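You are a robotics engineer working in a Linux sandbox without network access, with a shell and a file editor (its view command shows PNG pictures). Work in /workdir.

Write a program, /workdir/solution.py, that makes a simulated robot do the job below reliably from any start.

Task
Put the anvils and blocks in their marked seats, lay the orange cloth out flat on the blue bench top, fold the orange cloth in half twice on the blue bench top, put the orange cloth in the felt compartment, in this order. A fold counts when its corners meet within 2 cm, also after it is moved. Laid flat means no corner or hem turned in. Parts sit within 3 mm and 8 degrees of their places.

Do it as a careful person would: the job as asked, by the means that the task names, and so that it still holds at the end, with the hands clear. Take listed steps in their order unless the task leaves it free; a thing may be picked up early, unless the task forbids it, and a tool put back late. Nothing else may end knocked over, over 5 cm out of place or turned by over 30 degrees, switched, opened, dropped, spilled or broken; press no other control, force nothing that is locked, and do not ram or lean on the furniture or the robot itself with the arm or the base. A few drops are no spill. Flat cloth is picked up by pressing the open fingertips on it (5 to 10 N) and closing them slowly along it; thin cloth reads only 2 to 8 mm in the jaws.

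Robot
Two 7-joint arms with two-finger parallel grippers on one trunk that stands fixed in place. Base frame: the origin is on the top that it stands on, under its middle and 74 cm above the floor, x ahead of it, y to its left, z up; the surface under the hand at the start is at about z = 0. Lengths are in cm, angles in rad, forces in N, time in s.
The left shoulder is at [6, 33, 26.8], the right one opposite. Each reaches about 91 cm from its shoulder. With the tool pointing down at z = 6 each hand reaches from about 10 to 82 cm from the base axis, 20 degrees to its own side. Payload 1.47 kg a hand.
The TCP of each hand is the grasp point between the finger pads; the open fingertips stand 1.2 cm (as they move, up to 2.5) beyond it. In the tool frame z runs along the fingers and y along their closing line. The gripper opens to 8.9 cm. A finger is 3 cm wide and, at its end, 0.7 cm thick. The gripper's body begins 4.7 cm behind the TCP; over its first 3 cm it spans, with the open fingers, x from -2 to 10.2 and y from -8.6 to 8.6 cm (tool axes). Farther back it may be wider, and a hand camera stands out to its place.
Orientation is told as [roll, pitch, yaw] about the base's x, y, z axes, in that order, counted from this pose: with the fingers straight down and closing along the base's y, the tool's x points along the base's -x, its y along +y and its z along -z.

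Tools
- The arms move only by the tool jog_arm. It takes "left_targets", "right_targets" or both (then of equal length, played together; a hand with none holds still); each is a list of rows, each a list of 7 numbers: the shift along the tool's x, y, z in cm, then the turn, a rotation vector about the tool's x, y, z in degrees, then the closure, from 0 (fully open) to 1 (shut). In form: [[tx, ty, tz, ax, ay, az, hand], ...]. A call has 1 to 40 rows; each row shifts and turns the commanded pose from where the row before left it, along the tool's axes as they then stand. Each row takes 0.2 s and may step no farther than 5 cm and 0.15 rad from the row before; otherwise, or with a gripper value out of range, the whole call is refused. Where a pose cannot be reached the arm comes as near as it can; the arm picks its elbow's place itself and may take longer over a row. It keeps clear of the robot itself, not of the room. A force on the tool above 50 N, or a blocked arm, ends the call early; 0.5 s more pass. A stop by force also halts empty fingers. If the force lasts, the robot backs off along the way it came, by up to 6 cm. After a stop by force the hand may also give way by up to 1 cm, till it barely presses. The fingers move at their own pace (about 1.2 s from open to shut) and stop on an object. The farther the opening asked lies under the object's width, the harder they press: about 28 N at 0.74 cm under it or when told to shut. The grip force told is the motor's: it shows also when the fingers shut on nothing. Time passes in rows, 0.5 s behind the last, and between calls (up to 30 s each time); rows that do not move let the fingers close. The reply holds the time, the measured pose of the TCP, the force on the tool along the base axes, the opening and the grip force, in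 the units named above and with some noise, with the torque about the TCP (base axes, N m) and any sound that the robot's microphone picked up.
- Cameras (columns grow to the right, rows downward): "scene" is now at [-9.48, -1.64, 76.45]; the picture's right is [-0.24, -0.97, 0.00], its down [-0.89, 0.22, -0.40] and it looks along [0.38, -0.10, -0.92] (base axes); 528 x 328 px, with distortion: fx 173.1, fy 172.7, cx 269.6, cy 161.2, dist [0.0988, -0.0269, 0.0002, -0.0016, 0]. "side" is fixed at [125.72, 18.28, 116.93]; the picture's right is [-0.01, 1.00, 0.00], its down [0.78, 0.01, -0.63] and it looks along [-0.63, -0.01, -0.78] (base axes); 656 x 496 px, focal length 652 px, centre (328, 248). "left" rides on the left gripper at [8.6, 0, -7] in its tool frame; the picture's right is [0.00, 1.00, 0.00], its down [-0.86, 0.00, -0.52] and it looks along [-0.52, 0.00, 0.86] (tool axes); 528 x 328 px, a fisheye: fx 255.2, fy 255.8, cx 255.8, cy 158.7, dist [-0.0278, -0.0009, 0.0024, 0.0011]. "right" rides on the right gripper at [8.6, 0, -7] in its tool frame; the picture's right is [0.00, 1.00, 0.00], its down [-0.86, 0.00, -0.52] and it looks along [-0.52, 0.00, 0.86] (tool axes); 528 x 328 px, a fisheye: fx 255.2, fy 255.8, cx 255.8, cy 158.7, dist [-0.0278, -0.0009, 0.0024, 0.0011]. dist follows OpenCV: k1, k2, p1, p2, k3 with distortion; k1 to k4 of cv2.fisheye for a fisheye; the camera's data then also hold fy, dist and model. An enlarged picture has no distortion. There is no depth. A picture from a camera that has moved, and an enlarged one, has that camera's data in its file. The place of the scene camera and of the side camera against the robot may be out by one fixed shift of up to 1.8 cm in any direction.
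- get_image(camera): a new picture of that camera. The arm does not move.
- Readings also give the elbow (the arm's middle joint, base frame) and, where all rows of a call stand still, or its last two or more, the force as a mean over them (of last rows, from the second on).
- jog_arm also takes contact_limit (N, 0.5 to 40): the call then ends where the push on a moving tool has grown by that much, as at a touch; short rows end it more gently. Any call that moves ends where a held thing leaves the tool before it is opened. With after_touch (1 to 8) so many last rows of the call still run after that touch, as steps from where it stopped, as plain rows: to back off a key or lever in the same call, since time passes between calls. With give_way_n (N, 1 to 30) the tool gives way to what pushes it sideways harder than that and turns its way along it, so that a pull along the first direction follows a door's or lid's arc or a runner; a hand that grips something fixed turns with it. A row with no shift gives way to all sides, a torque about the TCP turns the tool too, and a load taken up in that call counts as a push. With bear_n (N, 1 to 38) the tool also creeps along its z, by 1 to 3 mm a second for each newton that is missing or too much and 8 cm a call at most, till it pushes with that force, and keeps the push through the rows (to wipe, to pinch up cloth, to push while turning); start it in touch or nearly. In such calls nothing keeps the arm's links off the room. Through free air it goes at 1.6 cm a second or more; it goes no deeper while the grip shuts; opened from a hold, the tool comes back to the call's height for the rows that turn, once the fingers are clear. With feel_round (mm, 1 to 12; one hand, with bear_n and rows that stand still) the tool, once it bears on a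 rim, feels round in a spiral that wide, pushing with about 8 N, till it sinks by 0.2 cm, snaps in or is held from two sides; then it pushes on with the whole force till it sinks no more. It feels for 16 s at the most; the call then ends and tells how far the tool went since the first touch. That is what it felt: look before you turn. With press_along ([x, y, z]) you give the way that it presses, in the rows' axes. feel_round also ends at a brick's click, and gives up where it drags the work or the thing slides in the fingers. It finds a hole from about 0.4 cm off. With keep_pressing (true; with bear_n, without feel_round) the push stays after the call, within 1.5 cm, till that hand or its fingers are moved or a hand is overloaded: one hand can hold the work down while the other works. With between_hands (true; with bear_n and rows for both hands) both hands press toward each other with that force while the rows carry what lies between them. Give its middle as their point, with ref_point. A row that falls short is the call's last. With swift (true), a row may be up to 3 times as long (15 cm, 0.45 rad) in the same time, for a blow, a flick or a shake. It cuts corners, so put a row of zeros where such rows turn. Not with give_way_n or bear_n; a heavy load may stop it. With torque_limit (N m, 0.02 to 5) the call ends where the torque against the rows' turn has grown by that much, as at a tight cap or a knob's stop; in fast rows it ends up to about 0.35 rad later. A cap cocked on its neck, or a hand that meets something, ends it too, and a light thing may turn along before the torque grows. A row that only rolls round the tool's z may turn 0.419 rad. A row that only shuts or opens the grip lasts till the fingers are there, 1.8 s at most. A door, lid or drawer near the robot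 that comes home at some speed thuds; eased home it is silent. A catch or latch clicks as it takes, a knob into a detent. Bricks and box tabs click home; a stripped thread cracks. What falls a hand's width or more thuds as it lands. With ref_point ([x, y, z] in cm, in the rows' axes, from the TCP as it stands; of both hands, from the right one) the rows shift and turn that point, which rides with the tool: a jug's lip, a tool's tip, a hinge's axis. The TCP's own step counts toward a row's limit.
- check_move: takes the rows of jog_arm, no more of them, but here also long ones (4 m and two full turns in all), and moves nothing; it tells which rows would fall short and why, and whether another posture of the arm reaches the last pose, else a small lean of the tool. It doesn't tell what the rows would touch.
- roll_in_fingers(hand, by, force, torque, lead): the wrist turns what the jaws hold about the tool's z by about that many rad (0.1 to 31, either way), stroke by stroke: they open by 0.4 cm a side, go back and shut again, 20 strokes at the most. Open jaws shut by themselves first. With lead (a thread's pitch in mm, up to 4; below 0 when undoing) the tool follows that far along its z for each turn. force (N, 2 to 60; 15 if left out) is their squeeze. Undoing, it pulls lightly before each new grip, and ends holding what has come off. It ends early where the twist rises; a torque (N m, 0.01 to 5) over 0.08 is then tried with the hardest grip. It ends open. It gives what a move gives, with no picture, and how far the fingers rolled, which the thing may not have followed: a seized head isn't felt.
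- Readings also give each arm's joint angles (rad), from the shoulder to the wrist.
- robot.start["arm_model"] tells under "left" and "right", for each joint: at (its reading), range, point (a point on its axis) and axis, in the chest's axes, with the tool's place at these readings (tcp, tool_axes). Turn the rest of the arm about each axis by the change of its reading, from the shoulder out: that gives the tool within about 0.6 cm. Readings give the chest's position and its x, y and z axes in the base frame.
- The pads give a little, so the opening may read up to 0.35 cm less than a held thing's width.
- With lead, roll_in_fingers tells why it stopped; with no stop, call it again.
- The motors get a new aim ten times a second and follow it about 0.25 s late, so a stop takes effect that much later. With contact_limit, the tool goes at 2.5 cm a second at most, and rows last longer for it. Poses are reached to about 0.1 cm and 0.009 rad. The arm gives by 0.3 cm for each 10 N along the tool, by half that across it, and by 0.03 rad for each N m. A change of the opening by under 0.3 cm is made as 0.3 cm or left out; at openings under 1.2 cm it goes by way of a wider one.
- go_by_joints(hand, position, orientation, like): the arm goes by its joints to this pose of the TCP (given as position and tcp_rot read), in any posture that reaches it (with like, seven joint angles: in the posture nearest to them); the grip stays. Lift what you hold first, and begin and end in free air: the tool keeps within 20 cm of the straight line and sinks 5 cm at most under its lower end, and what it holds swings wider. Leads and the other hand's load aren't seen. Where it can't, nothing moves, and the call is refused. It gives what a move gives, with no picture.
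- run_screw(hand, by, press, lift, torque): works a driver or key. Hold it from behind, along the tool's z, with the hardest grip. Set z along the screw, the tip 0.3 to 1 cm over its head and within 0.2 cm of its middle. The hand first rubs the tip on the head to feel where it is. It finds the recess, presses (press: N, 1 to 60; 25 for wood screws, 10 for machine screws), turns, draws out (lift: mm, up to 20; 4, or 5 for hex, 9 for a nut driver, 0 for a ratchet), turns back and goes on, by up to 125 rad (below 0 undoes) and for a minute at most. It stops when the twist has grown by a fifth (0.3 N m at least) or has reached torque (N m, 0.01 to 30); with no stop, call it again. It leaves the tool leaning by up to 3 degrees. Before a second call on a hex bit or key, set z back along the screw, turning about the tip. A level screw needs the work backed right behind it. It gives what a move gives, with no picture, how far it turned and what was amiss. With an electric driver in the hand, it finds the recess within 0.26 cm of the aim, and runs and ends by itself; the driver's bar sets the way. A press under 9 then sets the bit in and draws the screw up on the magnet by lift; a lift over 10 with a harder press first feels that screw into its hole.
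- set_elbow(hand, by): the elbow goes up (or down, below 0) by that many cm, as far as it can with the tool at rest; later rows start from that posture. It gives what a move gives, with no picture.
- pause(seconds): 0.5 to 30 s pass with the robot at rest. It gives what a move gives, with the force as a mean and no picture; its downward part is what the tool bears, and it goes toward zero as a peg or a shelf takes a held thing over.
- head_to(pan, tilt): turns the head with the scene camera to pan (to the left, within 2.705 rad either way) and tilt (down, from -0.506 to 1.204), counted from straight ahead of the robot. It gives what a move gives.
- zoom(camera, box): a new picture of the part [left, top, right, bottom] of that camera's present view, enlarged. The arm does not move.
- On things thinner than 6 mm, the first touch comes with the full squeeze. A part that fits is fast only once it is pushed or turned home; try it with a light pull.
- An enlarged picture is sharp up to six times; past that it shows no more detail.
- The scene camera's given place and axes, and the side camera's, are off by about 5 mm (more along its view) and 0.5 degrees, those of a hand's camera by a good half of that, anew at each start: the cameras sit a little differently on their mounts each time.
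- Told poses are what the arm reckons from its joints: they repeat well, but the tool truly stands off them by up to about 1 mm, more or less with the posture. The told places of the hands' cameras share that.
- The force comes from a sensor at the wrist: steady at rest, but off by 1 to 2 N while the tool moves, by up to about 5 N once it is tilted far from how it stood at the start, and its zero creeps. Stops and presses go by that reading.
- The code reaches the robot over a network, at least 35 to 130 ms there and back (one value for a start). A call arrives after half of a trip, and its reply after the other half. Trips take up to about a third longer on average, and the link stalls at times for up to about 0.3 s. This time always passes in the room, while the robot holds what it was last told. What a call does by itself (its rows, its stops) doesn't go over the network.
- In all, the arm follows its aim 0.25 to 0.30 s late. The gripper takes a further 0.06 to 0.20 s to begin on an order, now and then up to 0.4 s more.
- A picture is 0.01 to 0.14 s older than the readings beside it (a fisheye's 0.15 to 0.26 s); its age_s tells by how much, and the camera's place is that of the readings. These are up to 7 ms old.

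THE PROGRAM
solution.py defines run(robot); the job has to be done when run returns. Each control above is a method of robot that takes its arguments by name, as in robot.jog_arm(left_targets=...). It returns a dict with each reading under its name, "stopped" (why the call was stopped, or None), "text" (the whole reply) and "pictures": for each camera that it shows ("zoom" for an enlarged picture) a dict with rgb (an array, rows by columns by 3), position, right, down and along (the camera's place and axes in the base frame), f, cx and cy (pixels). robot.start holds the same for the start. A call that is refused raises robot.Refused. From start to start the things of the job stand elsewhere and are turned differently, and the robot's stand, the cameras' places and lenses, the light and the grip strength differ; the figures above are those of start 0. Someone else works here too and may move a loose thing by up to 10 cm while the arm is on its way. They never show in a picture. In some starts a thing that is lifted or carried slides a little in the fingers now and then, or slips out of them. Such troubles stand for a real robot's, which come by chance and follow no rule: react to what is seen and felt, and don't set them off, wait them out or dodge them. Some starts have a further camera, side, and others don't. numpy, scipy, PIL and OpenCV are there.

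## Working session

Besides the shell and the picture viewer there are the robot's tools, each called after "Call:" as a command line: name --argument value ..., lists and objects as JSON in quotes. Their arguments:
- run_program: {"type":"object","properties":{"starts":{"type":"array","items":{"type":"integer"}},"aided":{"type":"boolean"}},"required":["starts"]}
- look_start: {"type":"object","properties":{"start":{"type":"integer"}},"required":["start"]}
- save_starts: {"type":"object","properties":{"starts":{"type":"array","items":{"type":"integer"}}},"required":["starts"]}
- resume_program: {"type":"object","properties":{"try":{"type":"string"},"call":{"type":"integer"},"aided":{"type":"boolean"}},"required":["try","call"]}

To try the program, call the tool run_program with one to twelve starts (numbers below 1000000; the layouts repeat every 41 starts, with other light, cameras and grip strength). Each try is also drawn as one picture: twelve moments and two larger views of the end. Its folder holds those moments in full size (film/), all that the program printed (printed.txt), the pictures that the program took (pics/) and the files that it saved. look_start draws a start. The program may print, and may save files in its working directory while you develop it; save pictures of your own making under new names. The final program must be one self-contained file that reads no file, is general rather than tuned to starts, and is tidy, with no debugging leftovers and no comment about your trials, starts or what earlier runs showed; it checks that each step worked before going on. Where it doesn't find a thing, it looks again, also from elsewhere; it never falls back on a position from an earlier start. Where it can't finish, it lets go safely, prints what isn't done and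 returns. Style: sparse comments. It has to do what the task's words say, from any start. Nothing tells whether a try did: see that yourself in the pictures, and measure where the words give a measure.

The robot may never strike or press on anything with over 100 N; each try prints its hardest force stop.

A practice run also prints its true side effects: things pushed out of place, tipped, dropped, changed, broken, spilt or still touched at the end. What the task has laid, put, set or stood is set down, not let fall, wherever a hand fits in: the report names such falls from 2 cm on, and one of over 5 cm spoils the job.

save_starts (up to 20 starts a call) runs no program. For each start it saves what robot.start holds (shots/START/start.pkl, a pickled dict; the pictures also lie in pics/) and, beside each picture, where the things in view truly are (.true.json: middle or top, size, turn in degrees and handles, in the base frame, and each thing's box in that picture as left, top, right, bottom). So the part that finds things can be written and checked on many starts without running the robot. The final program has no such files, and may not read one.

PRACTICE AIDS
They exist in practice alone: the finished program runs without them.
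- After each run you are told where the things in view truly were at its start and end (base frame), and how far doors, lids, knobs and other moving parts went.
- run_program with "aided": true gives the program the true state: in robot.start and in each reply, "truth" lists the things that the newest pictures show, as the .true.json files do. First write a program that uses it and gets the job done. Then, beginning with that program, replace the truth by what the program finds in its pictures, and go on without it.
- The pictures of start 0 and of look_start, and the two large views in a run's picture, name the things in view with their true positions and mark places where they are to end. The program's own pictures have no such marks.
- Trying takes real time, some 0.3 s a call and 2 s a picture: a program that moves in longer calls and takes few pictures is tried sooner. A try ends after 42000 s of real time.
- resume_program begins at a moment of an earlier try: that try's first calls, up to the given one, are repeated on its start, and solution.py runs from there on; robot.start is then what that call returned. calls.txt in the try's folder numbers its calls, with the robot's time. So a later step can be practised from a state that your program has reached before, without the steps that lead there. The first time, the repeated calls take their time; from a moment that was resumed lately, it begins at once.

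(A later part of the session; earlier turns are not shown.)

```bash
cd /workdir; cat src/cloth.py
```

```text
CLOTH_SIDE, LAYER = 31.2, 0.11
GAPE, FINGER_IN, ON_HEM = 4.1, 1.7, 1.1
PATIENCE = 1500


def cloth_mask(view, site):
    """The cloth's pixels; against the wood of the case only its full colour tells it apart."""
    tones, pixels = colours(view.rgb), pixel_grid(view.size)[::2, ::2]
    ground = view.on_level(pixels, 0)
    felt = np.all([np.abs(site.case.inv()(view.on_level(pixels, z)) - FELT)[..., :2] < FELT_HALF - 0.3 for z in (FELT[2], CASE_TOP)], (0, 3))
    wood, near = (mask.repeat(2, 0).repeat(2, 1) for mask in
                  (hidden(CASE.placed(site.case), view.pose.p, ground, 0.8) & ~felt, site.bench.depth(ground) > -60))
    plain = is_orange(view.rgb) & near & ~wood
    hue, saturation, value = np.median(tones[:, plain], 1) if plain.sum() > 3000 else (27, 0.72, 0.9)
    full = (np.abs(tones[0] - hue) < 5) & (tones[1] > 0.86 * saturation) & (tones[2] > 0.6 * value) & near
    return ndimage.binary_opening(plain | ndimage.binary_opening(full, np.ones((7, 7))), iterations=2)


class Outline:
    """The cloth's outline on the bench, anticlockwise in even steps; its marks are where it bends."""

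    STEP = 0.25

    def __init__(self, view, pixels, z):
        points = view.on_level(pixels, z) * [1, 1, 0]
        if cv2.contourArea(np.float32(points[:, :2]), True) < 0:
            points = points[::-1]
        points = ndimage.gaussian_filter1d(points, 1.5, 0, mode="wrap")
        way = np.cumsum(norm(points - np.roll(points, 1, 0)))
        steps = np.arange(0, way[-1], self.STEP)
        self.points = np.array([np.interp(steps, way, c, period=way[-1]) for c in points.T]).T
        self.view, self.z = view, z
        self.share, self.middle = area(self.points) / CLOTH_SIDE ** 2, (self.points.min(0) + self.points.max(0)) / 2
        ahead, behind = np.roll(self.points, -8, 0) - self.points, self.points - np.roll(self.points, 8, 0)
        bend = wrap(heading(ahead.T) - heading(behind.T))
        self.marks = np.flatnonzero((bend == ndimage.maximum_filter1d(bend, 21, mode="wrap")) & (bend > 0.3))
        self.corners = max(combinations(self.marks, 4), key=lambda four: area(self.at(four)), default=(0, 1, 2, 3))
        self.sides = list(zip(self.corners, np.roll(self.corners, -1)))

    def at(self, marks):
        return self.points[np.asarray(marks) % len(self.points)]

    def depth(self, point):
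        return cv2.pointPolygonTest(np.float32(self.points[:, :2]), (float(point[0]), float(point[1])), True)

    def edges(self, mark, near=3, far=20):
        """The directions in which the outline leaves a mark, ahead and behind."""
        return unit(self.at([mark + far, mark - far]) - self.at([mark + near, mark - near]))

    def angle(self, mark, near=3, far=20):
        ahead, behind = self.edges(mark, near, far)
        return (heading(behind) - heading(ahead)) % (2 * np.pi)

    def shading(self, mark):
        """How unevenly the cloth is lit just inside a mark."""
        patch = self.at(mark) + (pixel_grid([30, 30]) * 0.1 + 0.6) @ self.edges(mark, 1, 14) + UP * self.z
        tone = np.log(blur(sample(self.view.rgb, self.view.project(patch)).mean(-1), 1.5) + 5)
        return np.hypot(*np.gradient(tone, 0.1)).mean()

    def neatness(self, mark):
        """The log odds that a mark is one of the cloth's own corners, lying flat."""
        bluntness = max(self.angle(mark, 0, 5) - 1.85, 0)
        return 1.8 - 3.8 * bluntness - 2 * abs(self.angle(mark, 2, 12) - np.pi / 2) - 4 * self.shading(mark)

    def length(self, first, last):
        return norm(self.at(last) - self.at(first))

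    def facing(self, first, last):
        return unit(np.cross(self.at(last) - self.at(first), UP))

    def stretch(self, first, last):
        return self.at(first + np.arange((last - first) % len(self.points) + 1))

    def waviness(self, first, last):
        return np.abs((self.stretch(first, last) - self.at(first)) @ self.facing(first, last)).max()

    def is_rectangle(self, long, short, tolerance):
        lengths = sorted(self.length(*side) for side in self.sides)
        return (np.abs(np.subtract(lengths, [short, short, long, long])).max() < tolerance
                and max(self.waviness(*side) for side in self.sides) < tolerance)

    def faulty_corners(self, bluntest):
        """Those corners of the best fitting square that the cloth does not fill, each with its diagonal and what is cut off."""
        yaw = np.angle(sum(np.exp(4j * heading(self.facing(*side))) for side in self.sides)) / 4
        ways, points, faults = np.array([level(yaw + k * np.pi / 2) for k in range(4)]), self.points - self.middle, []
        for pair in zip(ways, np.roll(ways, 1, 0)):
            corner, diagonal = np.percentile(points @ np.transpose(pair), 86, 0) @ pair, unit(sum(pair))
            mark = (points @ diagonal).argmax()
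            cut = (corner - points[mark]) @ diagonal
            if cut > 1.4 or self.angle(mark, 0, 8) > bluntest:
                faults.append((self.middle + corner, diagonal, cut))
        return faults

    def is_flat(self, bluntest):
        return self.share > 0.95 and self.is_rectangle(CLOTH_SIDE - 0.4, CLOTH_SIDE - 0.4, 1.4) and not self.faulty_corners(bluntest)


def upright_reach(height):
    return np.sqrt(62.5 ** 2 - height ** 2) + 7.4


def lean_to_reach(shoulder, tips, stretch=0.0):
    """How far, and which way, the fingers must lean outward to get to a place."""
    out = at_height(tips - shoulder, 0)
    return unit(out) * max(norm(out) - upright_reach(tips[2]) - stretch, 0) / 26


def hands_apart(tools, shoulders):
    balls, radii = np.array([[0, 0, -11], [0, 0, -22], [8, 0, -10]]), np.array([5.5, 5.0, 2.9])
    gaps = norm(tools["left"](balls)[:, None] - tools["right"](balls)) - radii - radii[:, None]
    forearms = [norm((np.linspace(tools[h].p, shoulders[h], 30) - tools[OTHER[h]](balls[1]))[:, :2]).min() for h in HANDS]
    return gaps.min() > 0.5 and min(forearms) > 10.5


def glide(waypoints, pace=3.4):
    """Stations along the waypoints, smoothed over the time of one swing of the hanging cloth."""
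    way = np.r_[0, np.cumsum(norm(np.diff(waypoints, axis=0) * [1, 1, 1, 28, 3]) + 1e-6)]
    steps = np.clip(np.arange(-2, way[-1] // pace + 5) * way[-1] / (way[-1] // pace + 1), 0, way[-1])
    return np.array([np.convolve(np.interp(steps, way, c), np.ones(4) / 4, "valid") for c in np.transpose(waypoints)]).T


class Hold:
    """One pinch, or two side by side, that move as one.

    A pinch is given by its mouth, where the inner finger stands, and the way from there to the outer finger.
    A station is the mouths' middle, the heading of that way, and how much each hand is still turned to its own.
    """

    def __init__(self, rig, pinches, cameras, gape, sweep=1):
        self.rig, self.hands, self.gape, self.sweep = rig, list(pinches), gape, sweep
        self.depth, self.pinching = gape + ON_HEM, self.hands
        middle, outward = np.mean(list(pinches.values()), 0)
        half = pinches[self.hands[0]][0] - middle
        line = half if len(pinches) == 2 else np.cross(UP, outward)
        self.side = np.sign(np.cross(outward, line)[2])
        self.span, self.ground = 2 * norm(half), middle[2]
        self.station = np.array([*middle, heading(line) - self.side * np.pi / 2, 1])
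        self.yaws = {h: -camera * self.side * np.pi / 2 for h, camera in zip(pinches, cameras)}
        self.skews = {h: wrap(heading(way) - self.station[3]) for h, (_, way) in pinches.items()}
        self.rise, self.descent, self.idle, self.neat, self.trusts, self.cant = [], [], {}, False, {}, 0.0

    def widen(self, by):
        self.gape, self.depth = self.gape + by, self.depth + by
        self.station[:3] -= by * level(self.station[3])

    def at(self, point, z, outward=None):
        spin = 0 if outward is None else wrap(heading(outward) - self.station[3])
        return np.array([*at_height(point, z), self.station[3] + spin, 0])

    def mouth(self, hand, station):
        return station[:3] + level(station[3] + self.side * np.pi / 2) * SIDE[hand] * self.span / 2

    def tools(self, station):
        tools = {}
        for h in self.hands:
            tips, yaw = self.mouth(h, station), station[3] + station[4] * self.skews[h] + self.yaws[h]
            tools[h] = tips_at(tips, tool_axes(yaw, lean_to_reach(self.rig.shoulder[h], tips)))
        return tools

    def jaws(self, hand, width):
        """The tool at the present station with both fingertips down; for reach it may only lean sideways."""
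        facing = self.station[3] + self.station[4] * self.skews[hand]
        mouth, outward, sideways = self.mouth(hand, self.station), level(facing), level(facing + np.pi / 2)
        need = max((lean_to_reach(self.rig.shoulder[hand], mouth + outward * by, 0.7) for by in (0, self.sweep * self.gape / 2)), key=norm)
        roll = np.clip(need @ need / (need @ sideways + 1e-9), -0.6, 0.6)
        tips = mouth + outward * self.sweep * width / 2 + UP * 1.4 * abs(roll)
        return tips_at(tips, tool_axes(facing + self.yaws[hand], sideways * roll + outward * self.cant), width)

    def hang(self, top):
        shares = [[0, 0, 0.1, 0, 0], [0.1, 0.1, 0.35, 0.1, 0.3], [0.75, 0.75, 1, 0.9, 1], [1] * 5]
        self.rise = list(self.station + (top - self.station) * shares)
        return self

    def lay(self, end, forward, drop, travel):
        """Plan to hang the cloth up, drop long, and to draw it out over travel to the end."""
        steep = min(drop - 6, travel - 11)
        self.descent = [self.at(end - forward * left, z, forward) for left, z in ((steep + 4, steep + 3), (3, 3), (0, 2.5))]
        return self.hang(self.at(end - forward * travel, drop + 4.5, forward))

    def feasible(self, obstacles):
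        rig, stations = self.rig, glide([self.station, *self.rise, *self.descent], 6)
        path = [{h: self.jaws(h, self.gape) for h in self.hands}] + [self.tools(s) for s in stations]
        for h, tool in path[0].items():
            twists = np.unwrap([rig.wrist_turn(h, tools[h]) for tools in path])
            leans = [norm(tool_lean(tools[h].R)) for tools in path]
            nearest = min(norm((tools[h].p - rig.shoulder[h])[:2]) for tools in path)
            if np.abs(twists).max() > (2.8 if self.span > 16 else 3.45 if self.span else 2.97) or leans[0] > 0.36 or max(leans) > 0.7 or nearest < 25.5:
                debug("no", h, np.abs(twists).max(), leans[0], max(leans), nearest)
                return False
            if gap(obstacles, tool(gripper_points(self.gape)) + UP * 0.8) < 0.5:
                debug("no", h, "gap")
                return False
        return len(self.hands) == 1 or all(hands_apart(tools, rig.shoulder) for tools in path)


class ClothWork:
    """Looking at the cloth, pinching it, carrying it and setting it down."""

    def __init__(self, site):
        self.site, self.rig = site, site.rig
        self.along, self.across = site.case.R[:, 0], site.case.R[:, 1]
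        self.obstacles = CASE.placed(site.case) + ROBOT_FEET
        shoulder = site.case.inv()(self.rig.shoulder["right"])
        self.middle = site.case([max(shoulder[0] + 55.5, 17) + CLOTH_SIDE / 2, shoulder[1] + 7, 0])
        self.last_seen, self.missed = self.place(6, -5), []
        self.brink = self.find_brink(self.look_from_above(self.place(0, -20), 20), -5)
        debug("brink", self.brink, site.case.inv()(self.middle))

    def place(self, along, across):
        return self.middle + along * self.along + across * self.across

    def way(self, degrees):
        return level(heading(self.along) + np.radians(degrees))

    def look_from_above(self, middle, radius):
        rig, height = self.rig, min(1.6 * radius + 6, 45)
        out = at_height(middle + (0.3 * height - 6.5) * self.across - rig.shoulder["left"], 0)
        over = at_height(rig.shoulder["left"] + unit(out) * np.clip(norm(out), 22, upright_reach(height)), height)
        aside = self.site.case([-8 if norm(middle - self.site.case.p) < 16 else 4, -19, 21])
        goals = {"left": Pose(over, tool_axes(heading(-self.across))), "right": Pose(aside, tool_axes(heading(self.way(225))))}
        if not rig.move({h: rig.route(h, goal, 10) for h, goal in goals.items()}, FULL_OPEN, step=4.8, swing=0.14, rest=2):
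            for hand in HANDS[::-1]:
                rig.travel(hand, goals[hand])
        for hand, swivel in zip(HANDS, (1.5, 0.4)):
            if abs(rig.state[hand + "_joint angles"][2]) > swivel:
                rig.repose(hand, goals[hand])
        return rig.close_up("left", at_height(middle, 0), radius)

    def find_brink(self, view, spot):
        """How far across the bench its free edge lies: at the first marked change of colour, going outward."""
        offsets = np.arange(-17, -40, -0.05)
        strip = self.place(spot + np.arange(-7, 12, 0.5)[:, None], offsets[:, None, None])
        pixels = view.project(strip)
        clear = view.inside(pixels) & (sample(blur(cloth_mask(view, self.site), 2), pixels) < 0.01)
        clear &= ~hidden(view.fingers, view.pose.p, strip, 0.4)
        tones = np.log(sample(blur(view.rgb, 1), pixels) + 10)
        steps = np.where(clear[4:] & clear[:-4], norm(tones[4:] - tones[:-4]), 0)
        steps = np.percentile(ndimage.gaussian_filter1d(steps, 3, 0), 60, 1)
        marked = (steps == ndimage.maximum_filter1d(steps, 21)) & (steps > np.clip(0.3 * steps.max(), 0.035, 0.055))
        if not marked.any():
            raise Trouble("the bench's edge was not found")
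        debug("steps", steps[marked].round(3), np.median(steps))
        return offsets[marked.argmax() + 2]

    def look(self, radius=25, z=0.2, wary=False):
        """The cloth's whole outline, looked for first where it was left."""
        spots = [self.last_seen, self.place(12, -8), self.site.case(FELT), self.place(5, 18), self.place(28, 5)]
        for _ in range(8):
            if not spots:
                break
            view = self.look_from_above(spots.pop(0), radius)
            snagged = list(filter(self.snagged, HANDS)) if wary else []
            if snagged:
                self.shed(snagged[0])
                spots.insert(0, self.last_seen)
                continue
            found = blobs(cloth_mask(view, self.site))
            outline = found and Outline(view, found[0], z)
            if outline and outline.share > 0.04:
                debug("look", dict(keep=1, view=view, outline=outline.points, case=self.site.case, z=z), outline.share * 973.44, np.array([(outline.length(*s), outline.waviness(*s), outline.angle(s[0], 0, 8)) for s in outline.sides]).T.round(1).tolist(), cloth_truth(self))
                self.last_seen = outline.middle
                if in_sight(view, outline.points + UP * z, 4).mean() > 0.995:
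                    return outline
                spots.insert(0, outline.middle)
            radius = 29
        raise Trouble("the cloth was not found")

    def misses(self, place, within):
        return sum(norm((place - mouth)[:2]) < within for mouth in self.missed)

    def first_feasible(self, holds):
        for hold in holds:
            if max(self.misses(hold.mouth(h, hold.station), 1.2) for h in hold.hands) < 2 and hold.feasible(self.obstacles):
                return hold

    def touch_down(self, hold, width, routes):
        """Follow the routes down until the fingertips just bear."""
        rig = self.rig
        hold.idle = {h: rig.force(h)[2] for h in routes}
        if not rig.move(routes, width, step=4.8, swing=0.14, rest=2):
            raise Trouble("the fingers did not get down to the bench")
        for _ in range(3):
            light = [h for h in routes if rig.force(h)[2] - hold.idle[h] < 1]
            if light:
                rig.stroke({h: [UP * -0.18] * 3 for h in light}, [width] * 3)
        debug("down", {h: (rig.force(h), np.array(rig.state[h + "_wrist_torque"]) @ rig.pose(h).R) for h in routes}, list(hold.idle.values()))

    def press_on(self, hold, width, run_up=0.0):
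        """Set the fingertips on the cloth; gliding in over a run-up lays a curled edge down outward."""
        slope = (3, 1), (1.6, 1), (0.9, 0.95), (0.6, 0.7), (0.45, 0.35), (0.3, 0.05), (-0.06, 0)
        ways = {h: [hold.jaws(h, width).shifted(UP * z - share * run_up * level(hold.station[3])) for z, share in slope] for h in hold.pinching}
        self.touch_down(hold, width, {h: self.rig.route(h, way[0], 11) + way[1:] for h, way in ways.items()})

    def pat(self, hand, spot, outward, run_up):
        """Press a raised corner flat with the shut fingers."""
        rig = self.rig
        holds = [Hold(rig, {hand: (spot, outward)}, [camera], 0) for camera in (1, -1)]
        hold = self.first_feasible(sorted(holds, key=lambda h: abs(rig.wrist_turn(hand, h.jaws(hand, 0)) - rig.last_joint(hand))))
        if hold:
            debug("ACT", "i", self.site.case.inv()(spot))
            self.press_on(hold, 0, run_up)
            self.knead(hold, [0] * 10, 5, {hand: np.outer([0] * 7 + [0.6, 2, 5], UP)})

    def knead(self, hold, widths, force, shifts=None):
        """Work the jaws under a steady push while each inner fingertip keeps its place, but for the shifts."""
        rig, ways = self.rig, {}
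        for h in hold.pinching:
            start = hold.jaws(h, rig.opening[h]).p + UP * 0.05 * (force + hold.idle[h] - rig.force(h)[2])
            ways[h] = np.array([hold.jaws(h, width).p - start for width in widths]) + (shifts[h] if shifts else 0)
        rig.stroke(ways, list(widths))

    def pinch(self, hold, thickest=2.0):
        """Press the open fingertips on the cloth and close them along it, so that it rises between them in a ridge.

        A ridge that stands across the jaws is let out and made again, of another size.
        """
        rig, hands, missed = self.rig, hold.pinching, self.missed
        mouths = {h: hold.mouth(h, hold.station) for h in hands}
        self.missed = missed + list(mouths.values())
        for wider in (0.6, -1.0, None):
            self.press_on(hold, hold.gape, 1.3 * hold.neat)
            self.knead(hold, np.r_[np.linspace(hold.gape, 0, int(2 * hold.gape) + 1), 0, 0], 9)
            debug("closed", hold.gape, [(rig.width(h), float(rig.force(h)[2])) for h in hands])
            if max(map(rig.width, hands)) < thickest or not wider:
                break
            self.unpinch(hold, hold.gape)
            hold.widen(wider)
        rig.stroke(dict.fromkeys(hands, np.outer([0.4, 1.0, 1.7], UP)), [0] * 3)
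        hold.station[2] += 1.2
        debug("pinched", [rig.width(h) for h in hands], [round(float(norm(tool_lean(rig.pose(h).R))), 2) for h in hands])
        empty = [mouths[h] for h in hands if rig.width(h) < 1.1 * LAYER]
        self.missed = empty and missed + empty
        if empty:
            self.land(hold, 0)
            self.unpinch(hold, hold.gape)
            raise Trouble("the fingers did not catch the cloth")

    def unpinch(self, hold, width):
        """Open under a push, which draws the pinched ridge flat again."""
        lifts = np.outer([0] * 9 + [0.6, 2, 4], UP)
        self.knead(hold, np.r_[0, np.linspace(1.2, width, 6), [width] * 5], 8, dict.fromkeys(hold.pinching, lifts))

    def holds(self, hand):
        return self.rig.opening[hand] == 0 and self.rig.width(hand) > 0.6 * LAYER

    def follow(self, hold, stations, **options):
        path = [hold.tools(s) for s in stations]
        arrived = self.rig.move({h: [tools[h] for tools in path] for h in hold.hands}, step=4.9, swing=0.145, **options)
        hold.station = stations[-1 if arrived else np.argmin([norm(tools["left"].p - self.rig.pose("left").p) for tools in path])]
        return arrived

    def carry(self, hold, waypoints, pace=3.4, **options):
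        if not self.follow(hold, glide([hold.station, *waypoints], pace), **options) or not all(map(self.holds, hold.hands)):
            debug("lost", hold.station, [self.rig.width(h) for h in hold.hands])
            self.put_down(hold)
            raise Trouble("the cloth did not stay in the fingers")
        debug("peek", self, hold.station[:3], [self.rig.width(h) for h in hold.hands])

    def put_down(self, hold):
        """Lower what is still held onto the free part of the bench."""
        if any(map(self.holds, hold.hands)):
            spot, height = hold.station[:3], hold.station[2]
            if height > 13 or any(gap(self.obstacles, tool(gripper_points(6))) < 1 for tool in hold.tools(hold.at(spot, 1.5)).values()):
                spot = self.place(0, 10)
            self.follow(hold, glide([hold.station, hold.at(spot, min(height, 12)), hold.at(spot, 1.5)]))
        self.last_seen = hold.station[:3]

    def land(self, hold, back=0.6):
        """Set the pinches down a little backward, so that the edge before them lies outward, and harder on the inner fingers."""
        hold.cant = 0.008
        way = UP * (hold.station[2] - hold.ground) + back * level(hold.station[3])
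        hold.station = hold.station - np.r_[way, 0, 0]
        self.touch_down(hold, 0, {h: [hold.jaws(h, 0).shifted(way * s - UP * 0.03) for s in (0.75, 0.45, 0.2, 0)] for h in hold.pinching})

    def snagged(self, hand):
        """Whether cloth hangs from a finger of the raised, open hand."""
        view, tool = self.rig.picture(hand), self.rig.pose(hand)
        below = view.project(tool([[0, side * FULL_OPEN / 2, 4] for side in (1, -1)]))
        mask = cloth_mask(view, self.site)
        share = max(mask[norm(pixel_grid(view.size) - pixel) < 22].mean() for pixel in below)
        debug("snag", hand, share)
        return share > 0.25

    def shed(self, hand):
        """Free an open hand of the cloth that clings to it: draw the cloth out, pin it with the other hand and lift."""
        debug("ACT", "shed")
        rig, other, forward = self.rig, OTHER[hand], SIDE[hand] * self.across
        low = {h: Pose(self.place(-3, 2.5 + 6.2 * SIDE[h]) + 3.8 * UP, tool_axes(heading(-SIDE[h] * self.across))) for h in HANDS}
        rig.park(other)
        rig.move({hand: rig.route(hand, low[hand].shifted(22 * (UP - forward)), 32) + [low[hand]]}, 3, step=3)
        rig.travel(other, low[other].shifted(UP), 4)
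        rig.move({other: low[other].shifted(-2 * UP)}, step=0.5, contact_limit=12)
        debug("peek", self, low[hand].p, rig.force(other))
        rig.move({hand: low[hand].shifted(16 * UP + 6 * forward)}, step=1.5)
        debug("peek", self, low[hand].p, rig.force(other))
        rig.move({other: low[other].shifted(8 * UP)})
        self.last_seen = self.place(-3, 2.5)

    def let_go(self):
        """Open the shut hands and draw them back; one that is pitched over rises as its lower finger comes down."""
        widths, back = np.array([1.5, 3, 4.5, 6, 6, 6, 6, 6]), np.array([0, 0, 0, 0, 0, 0, 1, 3])
        axes = {h: self.rig.pose(h).R for h in HANDS if self.rig.opening[h] == 0}
        if axes:
            self.rig.stroke({h: np.outer(widths * (0.02 + abs(R[2, 1]) / 2), UP) - np.outer(back, R[:, 2]) for h, R in axes.items()}, list(widths))
```

```bash
cd /workdir; cat src/spread.py src/main.py src/devhooks.py src/run_all.py src/run_cloth.py src/run_res.py
```

```text
class Spreading(ClothWork):
    """Opens the cloth out by hanging it up and drawing it out on the bench, again and again."""

    def __init__(self, site):
        super().__init__(site)
        self.trail, self.held, self.steps_done = None, [], 0
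        self.deadline = self.rig.state["time"] + PATIENCE

    def trust(self, outline, mark):
        """How likely a mark is at one of the cloth's own corners; the one that hung lowest always is."""
        odds = outline.neatness(mark) - 0.5
        if self.trail is not None:
            odds += 2.5 * np.exp(((outline.at(mark) - outline.points) @ self.trail).min() / 4)
        former = [0.75 * trust for place, trust in self.held if mark == min(outline.marks, key=lambda m: norm(outline.at(m) - place))]
        return max([1 / (1 + np.exp(-odds))] + former)

    def was_held(self, outline, marks):
        return len(self.held) == 2 and all(norm(outline.at(marks) - place).min() < 7 for place, _ in self.held)

    def single_holds(self, outline, marks):
        """Pinches for the left hand: at those of the marks that look most like corners, else anywhere on the cloth."""
        spots = []
        for trust, mark in sorted(((self.trust(outline, m), m) for m in marks), reverse=True):
            inward = unit(outline.edges(mark).sum(0))
            spots.append((trust, outline.at(mark) + inward * 5.8, -inward))
        inner = [p for p in Plan(outline.middle, 15, 2.5).points.reshape(-1, 3) if outline.depth(p) > 2]
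        for point in sorted(inner, key=outline.depth, reverse=True):
            spots += [(0, at_height(point, z), way) for z in (0, FELT[2]) for way in (self.along, self.across)]
        for (trust, mouth, outward), camera in product(spots, (1, -1)):
            if outline.depth(mouth) > 1:
                hold = Hold(self.rig, {"left": (mouth, outward)}, [camera], GAPE)
                hold.trusts = {"left": trust}
                debug("note", hold, "D", trust, self.site.case.inv()(mouth))
                yield hold.lay(self.place(15, 16), self.way(48), 36, 43)

    def corner_pinch(self, outline, mark, leaving, chord, sense, depth):
        """The pinch next to a mark on the edge that leaves it."""
        along = level(heading(chord) + np.clip(wrap(heading(leaving) - heading(chord)), -0.6, 0.6))
        inward, depth = np.cross(UP, along) * sense, depth + 1.2 * min(self.misses(outline.at(mark), 9), 3)
        for shift in np.arange(FINGER_IN - 0.2, 7, 0.5):
            mouth = outline.at(mark) + along * shift + inward * depth
            if outline.depth(mouth) > 0.4:
                break
        return mouth, -inward

    def edge_holds(self, outline, first, last, gape):
        """The ways to take the outline's stretch between two marks by its ends."""
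        chord = outline.at(last) - outline.at(first)
        pinches = [self.corner_pinch(outline, first, outline.edges(first)[0], chord, 1, gape + ON_HEM),
                   self.corner_pinch(outline, last, outline.edges(last)[1], -chord, -1, gape + ON_HEM)]
        for order, cameras in product((1, -1), ((1, 1), (-1, 1), (1, -1))):
            hold = Hold(self.rig, dict(zip(HANDS, pinches[::order])), cameras, gape)
            hold.trusts = {h: self.trust(outline, mark) for h, mark in zip(HANDS, (first, last)[::order])}
            yield hold

    def over_brink(self, hold, outward, drop, end):
        """Plan to hang the cloth beside the bench and to draw it up over the edge, which wipes its lower hem straight."""
        hold.descent = [hold.at(self.place(0, self.brink + by), z, outward) for by, z in ((-5, drop), (-5, drop - 8), (4, 0.7 * drop - 5))] + end
        return hold.hang(hold.at(self.place(0, self.brink - 2), drop + 4, outward))

    def on_bench(self, hold):
        forward, overhang = -hold.side * self.across, max(hold.span + 2 * FINGER_IN - CLOTH_SIDE, 0)
        drop = np.hypot(CLOTH_SIDE - hold.depth, CLOTH_SIDE - hold.span)
        return hold.lay(self.place(overhang / 2, 1) + 14 * forward, forward, drop, 35)

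    def rough_holds(self, outline, gape):
        """Two-handed holds on a cloth that is still doubled, those first that are most likely on one hem."""
        trust, edges = {m: self.trust(outline, m) for m in outline.marks}, []
        for a, b in product(outline.marks, repeat=2):
            length, way = outline.length(a, b), len(outline.stretch(a, b)) * outline.STEP
            if 17 < length < CLOTH_SIDE + 2 and way < min(1.5 * length, CLOTH_SIDE + 9) and max(trust[a], trust[b]) > 0.4:
                whole = np.exp(-((CLOTH_SIDE - length) / 7) ** 2 - outline.waviness(a, b) / 3)
                if not self.was_held(outline, (a, b)):
                    edges.append((trust[a] + trust[b] + max(trust[a], trust[b]) + 1.2 * whole, a, b))
        for merit, a, b in sorted(edges, reverse=True):
            if merit > max(edges)[0] - 0.9:
                for hold in self.edge_holds(outline, a, b, gape):
                    hold.neat = min(outline.neatness(a), outline.neatness(b)) > 0.3 and outline.length(a, b) > CLOTH_SIDE - 2.5
                    edge = hold.neat and hold.side < 0
                    debug("note", hold, "R" + "-+"[int(hold.side < 0)] + "e" * int(edge), merit, hold.trusts, self.site.case.inv()(outline.at([a, b]))[:, :2].ravel(), hold.span, max(edges)[0])
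                    yield self.ironed(hold) if edge else self.on_bench(hold)

    def ironed(self, hold):
        outward = -hold.side * self.across
        return self.over_brink(hold, outward, CLOTH_SIDE - hold.depth, [hold.at(self.place(0, v), z, outward) for v, z in ((5, 4), (12, 2.5))])

    def hem_holds(self, outline, tries):
        """Holds on a hem of a cloth that lies nearly open. Taking the hem next to the case turns it a quarter round each time."""
        options = []
        for side in outline.sides:
            neatness = min(outline.neatness(side[0]), outline.neatness(side[1]), 1)
            merit = neatness - 0.6 * max(abs(outline.length(*side) - CLOTH_SIDE) - 1.4, 0) - 0.8 * outline.facing(*side) @ self.along
            for hold in self.edge_holds(outline, *side, GAPE):
                hold.neat = True
                options.append((max(merit, -1) + 0.01 * merit - (0.3 * hold.side + 0.9 * self.was_held(outline, side)) * tries, hold))
        for merit, hold in sorted(options, key=lambda option: -option[0]):
            if hold.side < 0:
                debug("note", hold, "He", merit, np.degrees(hold.station[3] - heading(self.along)), hold.span)
                yield self.ironed(hold)
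            debug("note", hold, "H" + "-+"[int(hold.side < 0)], merit, np.degrees(hold.station[3] - heading(self.along)), hold.span)
            yield self.on_bench(hold)

    def tighten(self, hold):
        """Draw the hands apart until the cloth is taut between them or a whole hem long."""
        rig, full = self.rig, CLOTH_SIDE - 2 * FINGER_IN
        if len(hold.pinching) == 2 and hold.span < full - 0.6:
            hold.span = full
            taut = not self.follow(hold, [hold.station], contact_limit=3.5)
            tips = [rig.pose(h)([0, 0, tip_reach(0)]) for h in HANDS]
            hold.span = norm(tips[0] - tips[1]) - 0.5 * taut
            debug("tightened", taut, hold.span, {h: (rig.force(h), rig.width(h)) for h in HANDS})

    def lay_out(self, hold):
        debug("ACT", *hold.note)
        self.pinch(hold)
        self.trail, self.held = None, []
        single = max(self.rig.width(h) for h in hold.hands) < 2.5 * LAYER
        self.carry(hold, hold.rise[:-1])
        self.tighten(hold)
        self.carry(hold, hold.rise[-1:] + hold.descent)
        if hold.neat or single and len(hold.hands) == 2:
            self.land(hold)
            self.unpinch(hold, hold.gape + 1)
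        else:
            self.follow(hold, glide([hold.station, hold.at(hold.station[:3] - 0.6 * level(hold.station[3]), 1.3)]))
            self.let_go()
        self.trail = unit(at_height(hold.rise[-1] - hold.station, 0))
        self.held = [(hold.mouth(h, hold.station) - 3 * self.trail, trust) for h, trust in hold.trusts.items()]
        self.last_seen = hold.station[:3] + (12 if len(hold.hands) == 1 else 9) * self.trail

    def spread(self, usable):
        """Lay the cloth out until it is flat and usable gives a hold on it.

        Layers that keep clinging together are parted by narrower pinches, then by one far from the edges.
        """
        doubled, opened, stuck, smoothed = 0, 0, 0, False
        while self.rig.state["time"] < self.deadline:
            outline, bluntest = self.look(wary=True), np.pi if smoothed else 2.1
            hold = outline.is_flat(bluntest) and usable(outline)
            if hold:
                return hold
            faults = outline.faulty_corners(bluntest)
            smoothed = outline.share > 0.92 and 0 < len(faults) < 3 and max(cut for *_, cut in faults) < 3.5 and not smoothed
            if not smoothed:
                stuck = stuck % 6 + 1 if outline.share < 0.52 else 0
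                if outline.share > 0.76:
                    opened += 1
                    hold = opened <= 6 and self.first_feasible(self.hem_holds(outline, opened))
                elif (outline.share > 0.3 or self.held) and stuck < 6:
                    doubled += 1
                    hold = doubled <= 5 and self.first_feasible(self.rough_holds(outline, 4.0 if stuck < 4 else 3.2))
                if not hold:
                    doubled, opened, hold = 0, 0, self.first_feasible(self.single_holds(outline, outline.marks if stuck < 6 else []))
                if not hold:
                    raise Trouble("the cloth is out of reach")
            try:
                if hold:
                    self.lay_out(hold)
                else:
                    for corner, outward, cut in faults:
                        self.pat("left", corner - 1.2 * outward, outward, np.clip(2 * cut + 0.5, 3, 6))
            except (Trouble, self.rig.robot.Refused) as trouble:
                self.recover(trouble)
        raise Trouble("the cloth would not lie as it should")

    def recover(self, trouble):
        print(f"{trouble}; trying again")
        debug("TROUBLE", str(trouble))
        self.let_go()


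CLOTH_STEPS = ["laying the cloth out flat", "folding it twice", "putting it in the felt compartment"]


def stand_clear(rig):
    """Set down whatever is still held, open the hands and park them."""
    for hand in HANDS:
        try:
            if rig.state[hand + "_finger_force"] > 5:
                tool = rig.pose(hand)
                rig.move({hand: Pose(at_height(tool.p, min(tool.p[2], 4)), tool.R)}, step=0.5, contact_limit=5)
                rig.grip(hand, rig.width(hand) + 1.5, rows=4, rest=2)
            rig.park(hand)
        except (Trouble, rig.robot.Refused) as trouble:
            print(trouble)


def run(robot):
    rig, folding, undone = Rig(robot), None, ["seating the anvils and blocks"] + CLOTH_STEPS
    debug("begin", rig)
    try:
        site = Site(rig)
        Seating(site).run()
        undone = CLOTH_STEPS
        folding = Folding(site)
        folding.run()
        print("The parts are seated and the folded cloth is in the felt compartment.")
    except Exception as trouble:
        debug("CRASH", traceback.format_exc()[-900:])
        print(f"Stopped: {trouble}. Not done: {', '.join(undone[folding.steps_done if folding else 0:])}.")
    stand_clear(rig)
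    debug("ACT", "DONE", fold_error(15))


import pickle, time, traceback
np.set_printoptions(precision=2, suppress=True, linewidth=250)
V = {}
DEV = dict(t0=time.time(), n=0, rig=None, limit=1500, log=open("log.txt", "w"))
TN = {'flat anvil': 'flat anvil', 'vee anvil': 'vee anvil', 'steel block': 'steel hardness block', 'brass block': 'brass hardness block'}


def plain(x):
    if isinstance(x, View):
        return dict(kind="view", rgb=x.rgb, told=plain(x.told), pose=plain(x.pose), f=x.f, centre=x.centre, lens=x.lens,
                    fingers=[(s.half, plain(s.pose), s.round) for s in x.fingers])
    if isinstance(x, Pose):
        return dict(kind="pose", p=x.p, R=x.R)
    if isinstance(x, dict):
        return {k: plain(v) for k, v in x.items()}
    if isinstance(x, (list, tuple)):
        return [plain(v) for v in x]
    return x


def truth(name):
    for t in DEV["rig"].state.get("truth") or []:
        if t["name"] == TN.get(name, name):
            return t


def keep(tag, **items):
    DEV["n"] += 1
    rig = DEV["rig"]
    items.update(truth=rig.state.get("truth"), tools={h: rig.pose(h) for h in HANDS})
    pickle.dump(plain(items), open(f"d{DEV['n']:03d}_{tag.replace(' ', '_')}.pkl", "wb"))
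    return f"#{DEV['n']}"


def debug(tag, *a):
    if tag == "begin":
        DEV.update(rig=a[0], t0=time.time())
        return
    if tag == "note":
        a[0].note = a[1:]
        return
    if tag == "open corner":
        job, corner, outward = a
        rig = job.rig
        debug("hand", dict(keep=1, view=rig.close_up("right", corner, 6)), cloth_truth(job), fold_error(15))
        return
    if tag == "found":
        job, views = a
        a = [keep(tag, views=views, parts=job.parts, case=job.site.case)]
        a += [(n[:3], job.site.case.inv()(p.p), round(np.degrees(tilt_of(p.R)))) for n, p in job.parts.items()]
    elif tag == "peek":
        a = [keep(tag, view=peek(a[0], a[1])), *a[2:], cloth_truth(a[0])]
    elif len(a) == 5 and isinstance(a[1], View):
        name, view, before, after, agreement = a
        t = truth(name)
        a = [keep(tag, name=name, view=view, before=before, after=after), name, "shift", after.p - before.p,
             "turn", np.degrees(rotvec(after.R @ before.R.T)), agreement]
        if t and tag != "seat row":
            a += ["seen-true", after.p - t["centre"], "tilt", np.degrees(tilt_of(after.R)), t["tilt"], "yaw", t["yaw"]]
    elif a and isinstance(a[0], dict) and a[0].pop("keep", 0):
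        a = [keep(tag, **a[0]), *a[1:]]
    sim = DEV["rig"].state.get("time", 0) if DEV["rig"] else 0
    text = " ".join(f"{x:.2f}" if isinstance(x, float) else str(x) for x in a).replace("array", "").replace("\n", " | ")
    print(f"[{sim:.0f} {time.time() - DEV['t0']:.0f}] {tag}: {text}", file=DEV["log"], flush=True)
    if time.time() - DEV["t0"] > DEV["limit"]:
        DEV["limit"] = 1e9
        raise OutOfTime()


class OutOfTime(BaseException):
    pass


def start_number(robot):
    return {(36.9, 28.0, 36.0): 0, (38.7, 25.4, 28.2): 1, (41.9, 19.7, 29.9): 2, (44.3, 29.9, 25.5): 3, (35.0, 30.2, 35.0): 4, (42.1, 32.0, 29.1): 5, (32.9, 21.2, 36.1): 6, (42.1, 33.0, 25.8): 7, (38.8, 25.3, 30.4): 8, (47.7, 39.8, 27.7): 9, (37.1, 27.6, 36.2): 10, (39.1, 24.6, 32.8): 11, (39.8, 23.7, 29.6): 12, (37.8, 26.8, 30.9): 13, (50.3, 32.8, 28.1): 14, (44.3, 29.8, 31.8): 15, (39.1, 24.7, 28.7): 16, (37.3, 27.4, 30.6): 17, (37.9, 26.5, 32.2): 18, (42.1, 32.8, 27.7): 19, (51.4, 42.1, 31.3): 20, (43.1, 35.1, 28.6): 21, (42.6, 18.0, 28.6): 22, (39.9, 33.6, 29.7): 23, (41.9, 27.6, 28.2): 24, (39.2, 30.9, 27.6): 25, (36.4, 28.4, 31.4): 26, (41.1, 34.0, 28.0): 27, (49.8, 37.1, 35.6): 28, (50.0, 35.0, 30.5): 29}.get(tuple(round(float(x), 1) for x in robot.start["left_position"]), -1)


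def cloth_truth(job):
    t = truth("orange cloth")
    return t and (np.round(job.site.case.inv()(t["own_corners"]), 1).tolist(), t["top_z"], t.get("lies_open"))


def fold_error(length):
    t = truth("orange cloth")
    if not t:
        return None
    c = np.array(t["own_corners"])
    d = norm(c[:, None] - c)
    return "ERR", round(float(d.max() if length < 20 else min(max(d[0, 1], d[2, 3]), max(d[0, 3], d[1, 2]))), 2)


def peek(job, point):
    rig = job.rig
    camera = "side" if "side" in rig.robot.start["pictures"] else "scene"
    wide = View(rig.robot.start["pictures"][camera])
    point = at_height(point, point[2] * 0.55)
    half = wide.f[0] * 21 / norm(point - wide.pose.p)
    m = np.clip(wide.project(point), half, wide.size - 1 - half)
    reply = rig.note(rig.robot.zoom(camera=camera, box=np.round([*(m - half), *(m + half)]).astype(int).tolist()))
    return View(reply["pictures"]["zoom"])


whole_job, _apart = run, Folding.corners_apart


def corners_apart(self, stacks):
    apart, t = _apart(self, stacks), truth("orange cloth")
    if t:
        c = np.array(t["own_corners"])
        near = {h: c[norm(c - s[0]) < 10] for h, s in stacks.items()}
        true = [h for h, n in near.items() if (norm(n[:, None] - n).max() > 2 if len(n) else h in apart and not DEV.get("again"))]
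        DEV["again"] = bool(true) and not DEV.get("again")
        debug("GATE", apart, true)
        return true
    return apart


Folding.corners_apart = corners_apart


def run(robot):
    DEV["limit"] = 10500
    try:
        whole_job(robot)
    except OutOfTime:
        debug("CRASH", "OutOfTime")


whole_job, _apart, _run = run, Folding.corners_apart, Folding.run
Seating.run = Seating.take_in = lambda *a: None


def corners_apart(self, stacks):
    apart, t = _apart(self, stacks), truth("orange cloth")
    if t:
        c = np.array(t["own_corners"])
        near = {h: c[norm(c - s[0]) < 10] for h, s in stacks.items()}
        true = [h for h, n in near.items() if (norm(n[:, None] - n).max() > 2 if len(n) else h in apart and not DEV.get("again"))]
        DEV["again"] = bool(true) and not DEV.get("again")
        debug("GATE", apart, true)
        return true
    return apart


def again(self):
    for k in range(DEV.get("cycles", 9)):
        self.deadline = 1e9
        _run(self)
        debug("ACT", "DONE", fold_error(15))


Folding.corners_apart, Folding.run = corners_apart, again


def run(robot):
    DEV["limit"] = 2700
    try:
        whole_job(robot)
    except OutOfTime:
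        debug("CRASH", "OutOfTime")


def known_site(rig, log):
    import re
    site = Site.__new__(Site)
    site.rig = rig
    for line in open(log):
        if "calibrated:" in line:
            x = [float(v) for v in re.findall(r"-?\d+\.?\d*(?:e-?\d+)?", line.split("calibrated:")[1])]
            rig.mount["left" if " left " in line else "right"] = Pose(x[:3], turn(np.radians(x[3:6])))
            site.case = Pose(x[6:9], turn(UP * np.radians(x[9])))
    b = site.bench = Bench.__new__(Bench)
    b.plan = Plan(site.case.p, 85, .5)
    q = site.case.inv()(b.plan.points)
    b.map = clearance((abs(q[..., 0] - 15.1) < 60) & (abs(q[..., 1] - 9.1) < 35.5), .5)
    return site


def run(robot):
    rig = DEV["rig"] = Rig(robot)
    DEV.update(limit=1500, t0=time.time())
    queue = open("/workdir/queue.txt").read().strip().split("\n")
    open("/workdir/queue.txt", "w").write("\n".join(queue[1:] or queue))
    source, stages, options = queue[0].split(" ", 2)
    V.update(eval("dict(" + options + ")"))
    debug("V", queue[0])
    robot.start["pictures"] = {}
    for camera in ("side", "scene"):
        try:
            robot.start["pictures"][camera] = robot.get_image(camera=camera)["pictures"][camera]
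        except Exception:
            pass
    try:
        if "w" in stages:
            Folding.find_brink = lambda *a: -26.8
        job = Folding(known_site(rig, f"/workdir/runs/{source}/log.txt"))
        job.last_seen = job.site.case([32, 0, 0])
        outline = job.look(25 if "1" in stages else 20, 0.3, "w" in stages)
        if "1" in stages:
            outline = job.first_fold(job.first_feasible(job.first_holds(outline)))
        if "2" in stages:
            outline = job.second_fold(outline)
        if "s" in stages:
            job.stow(outline)
    except (Exception, OutOfTime):
        debug("CRASH", traceback.format_exc()[-900:])
```

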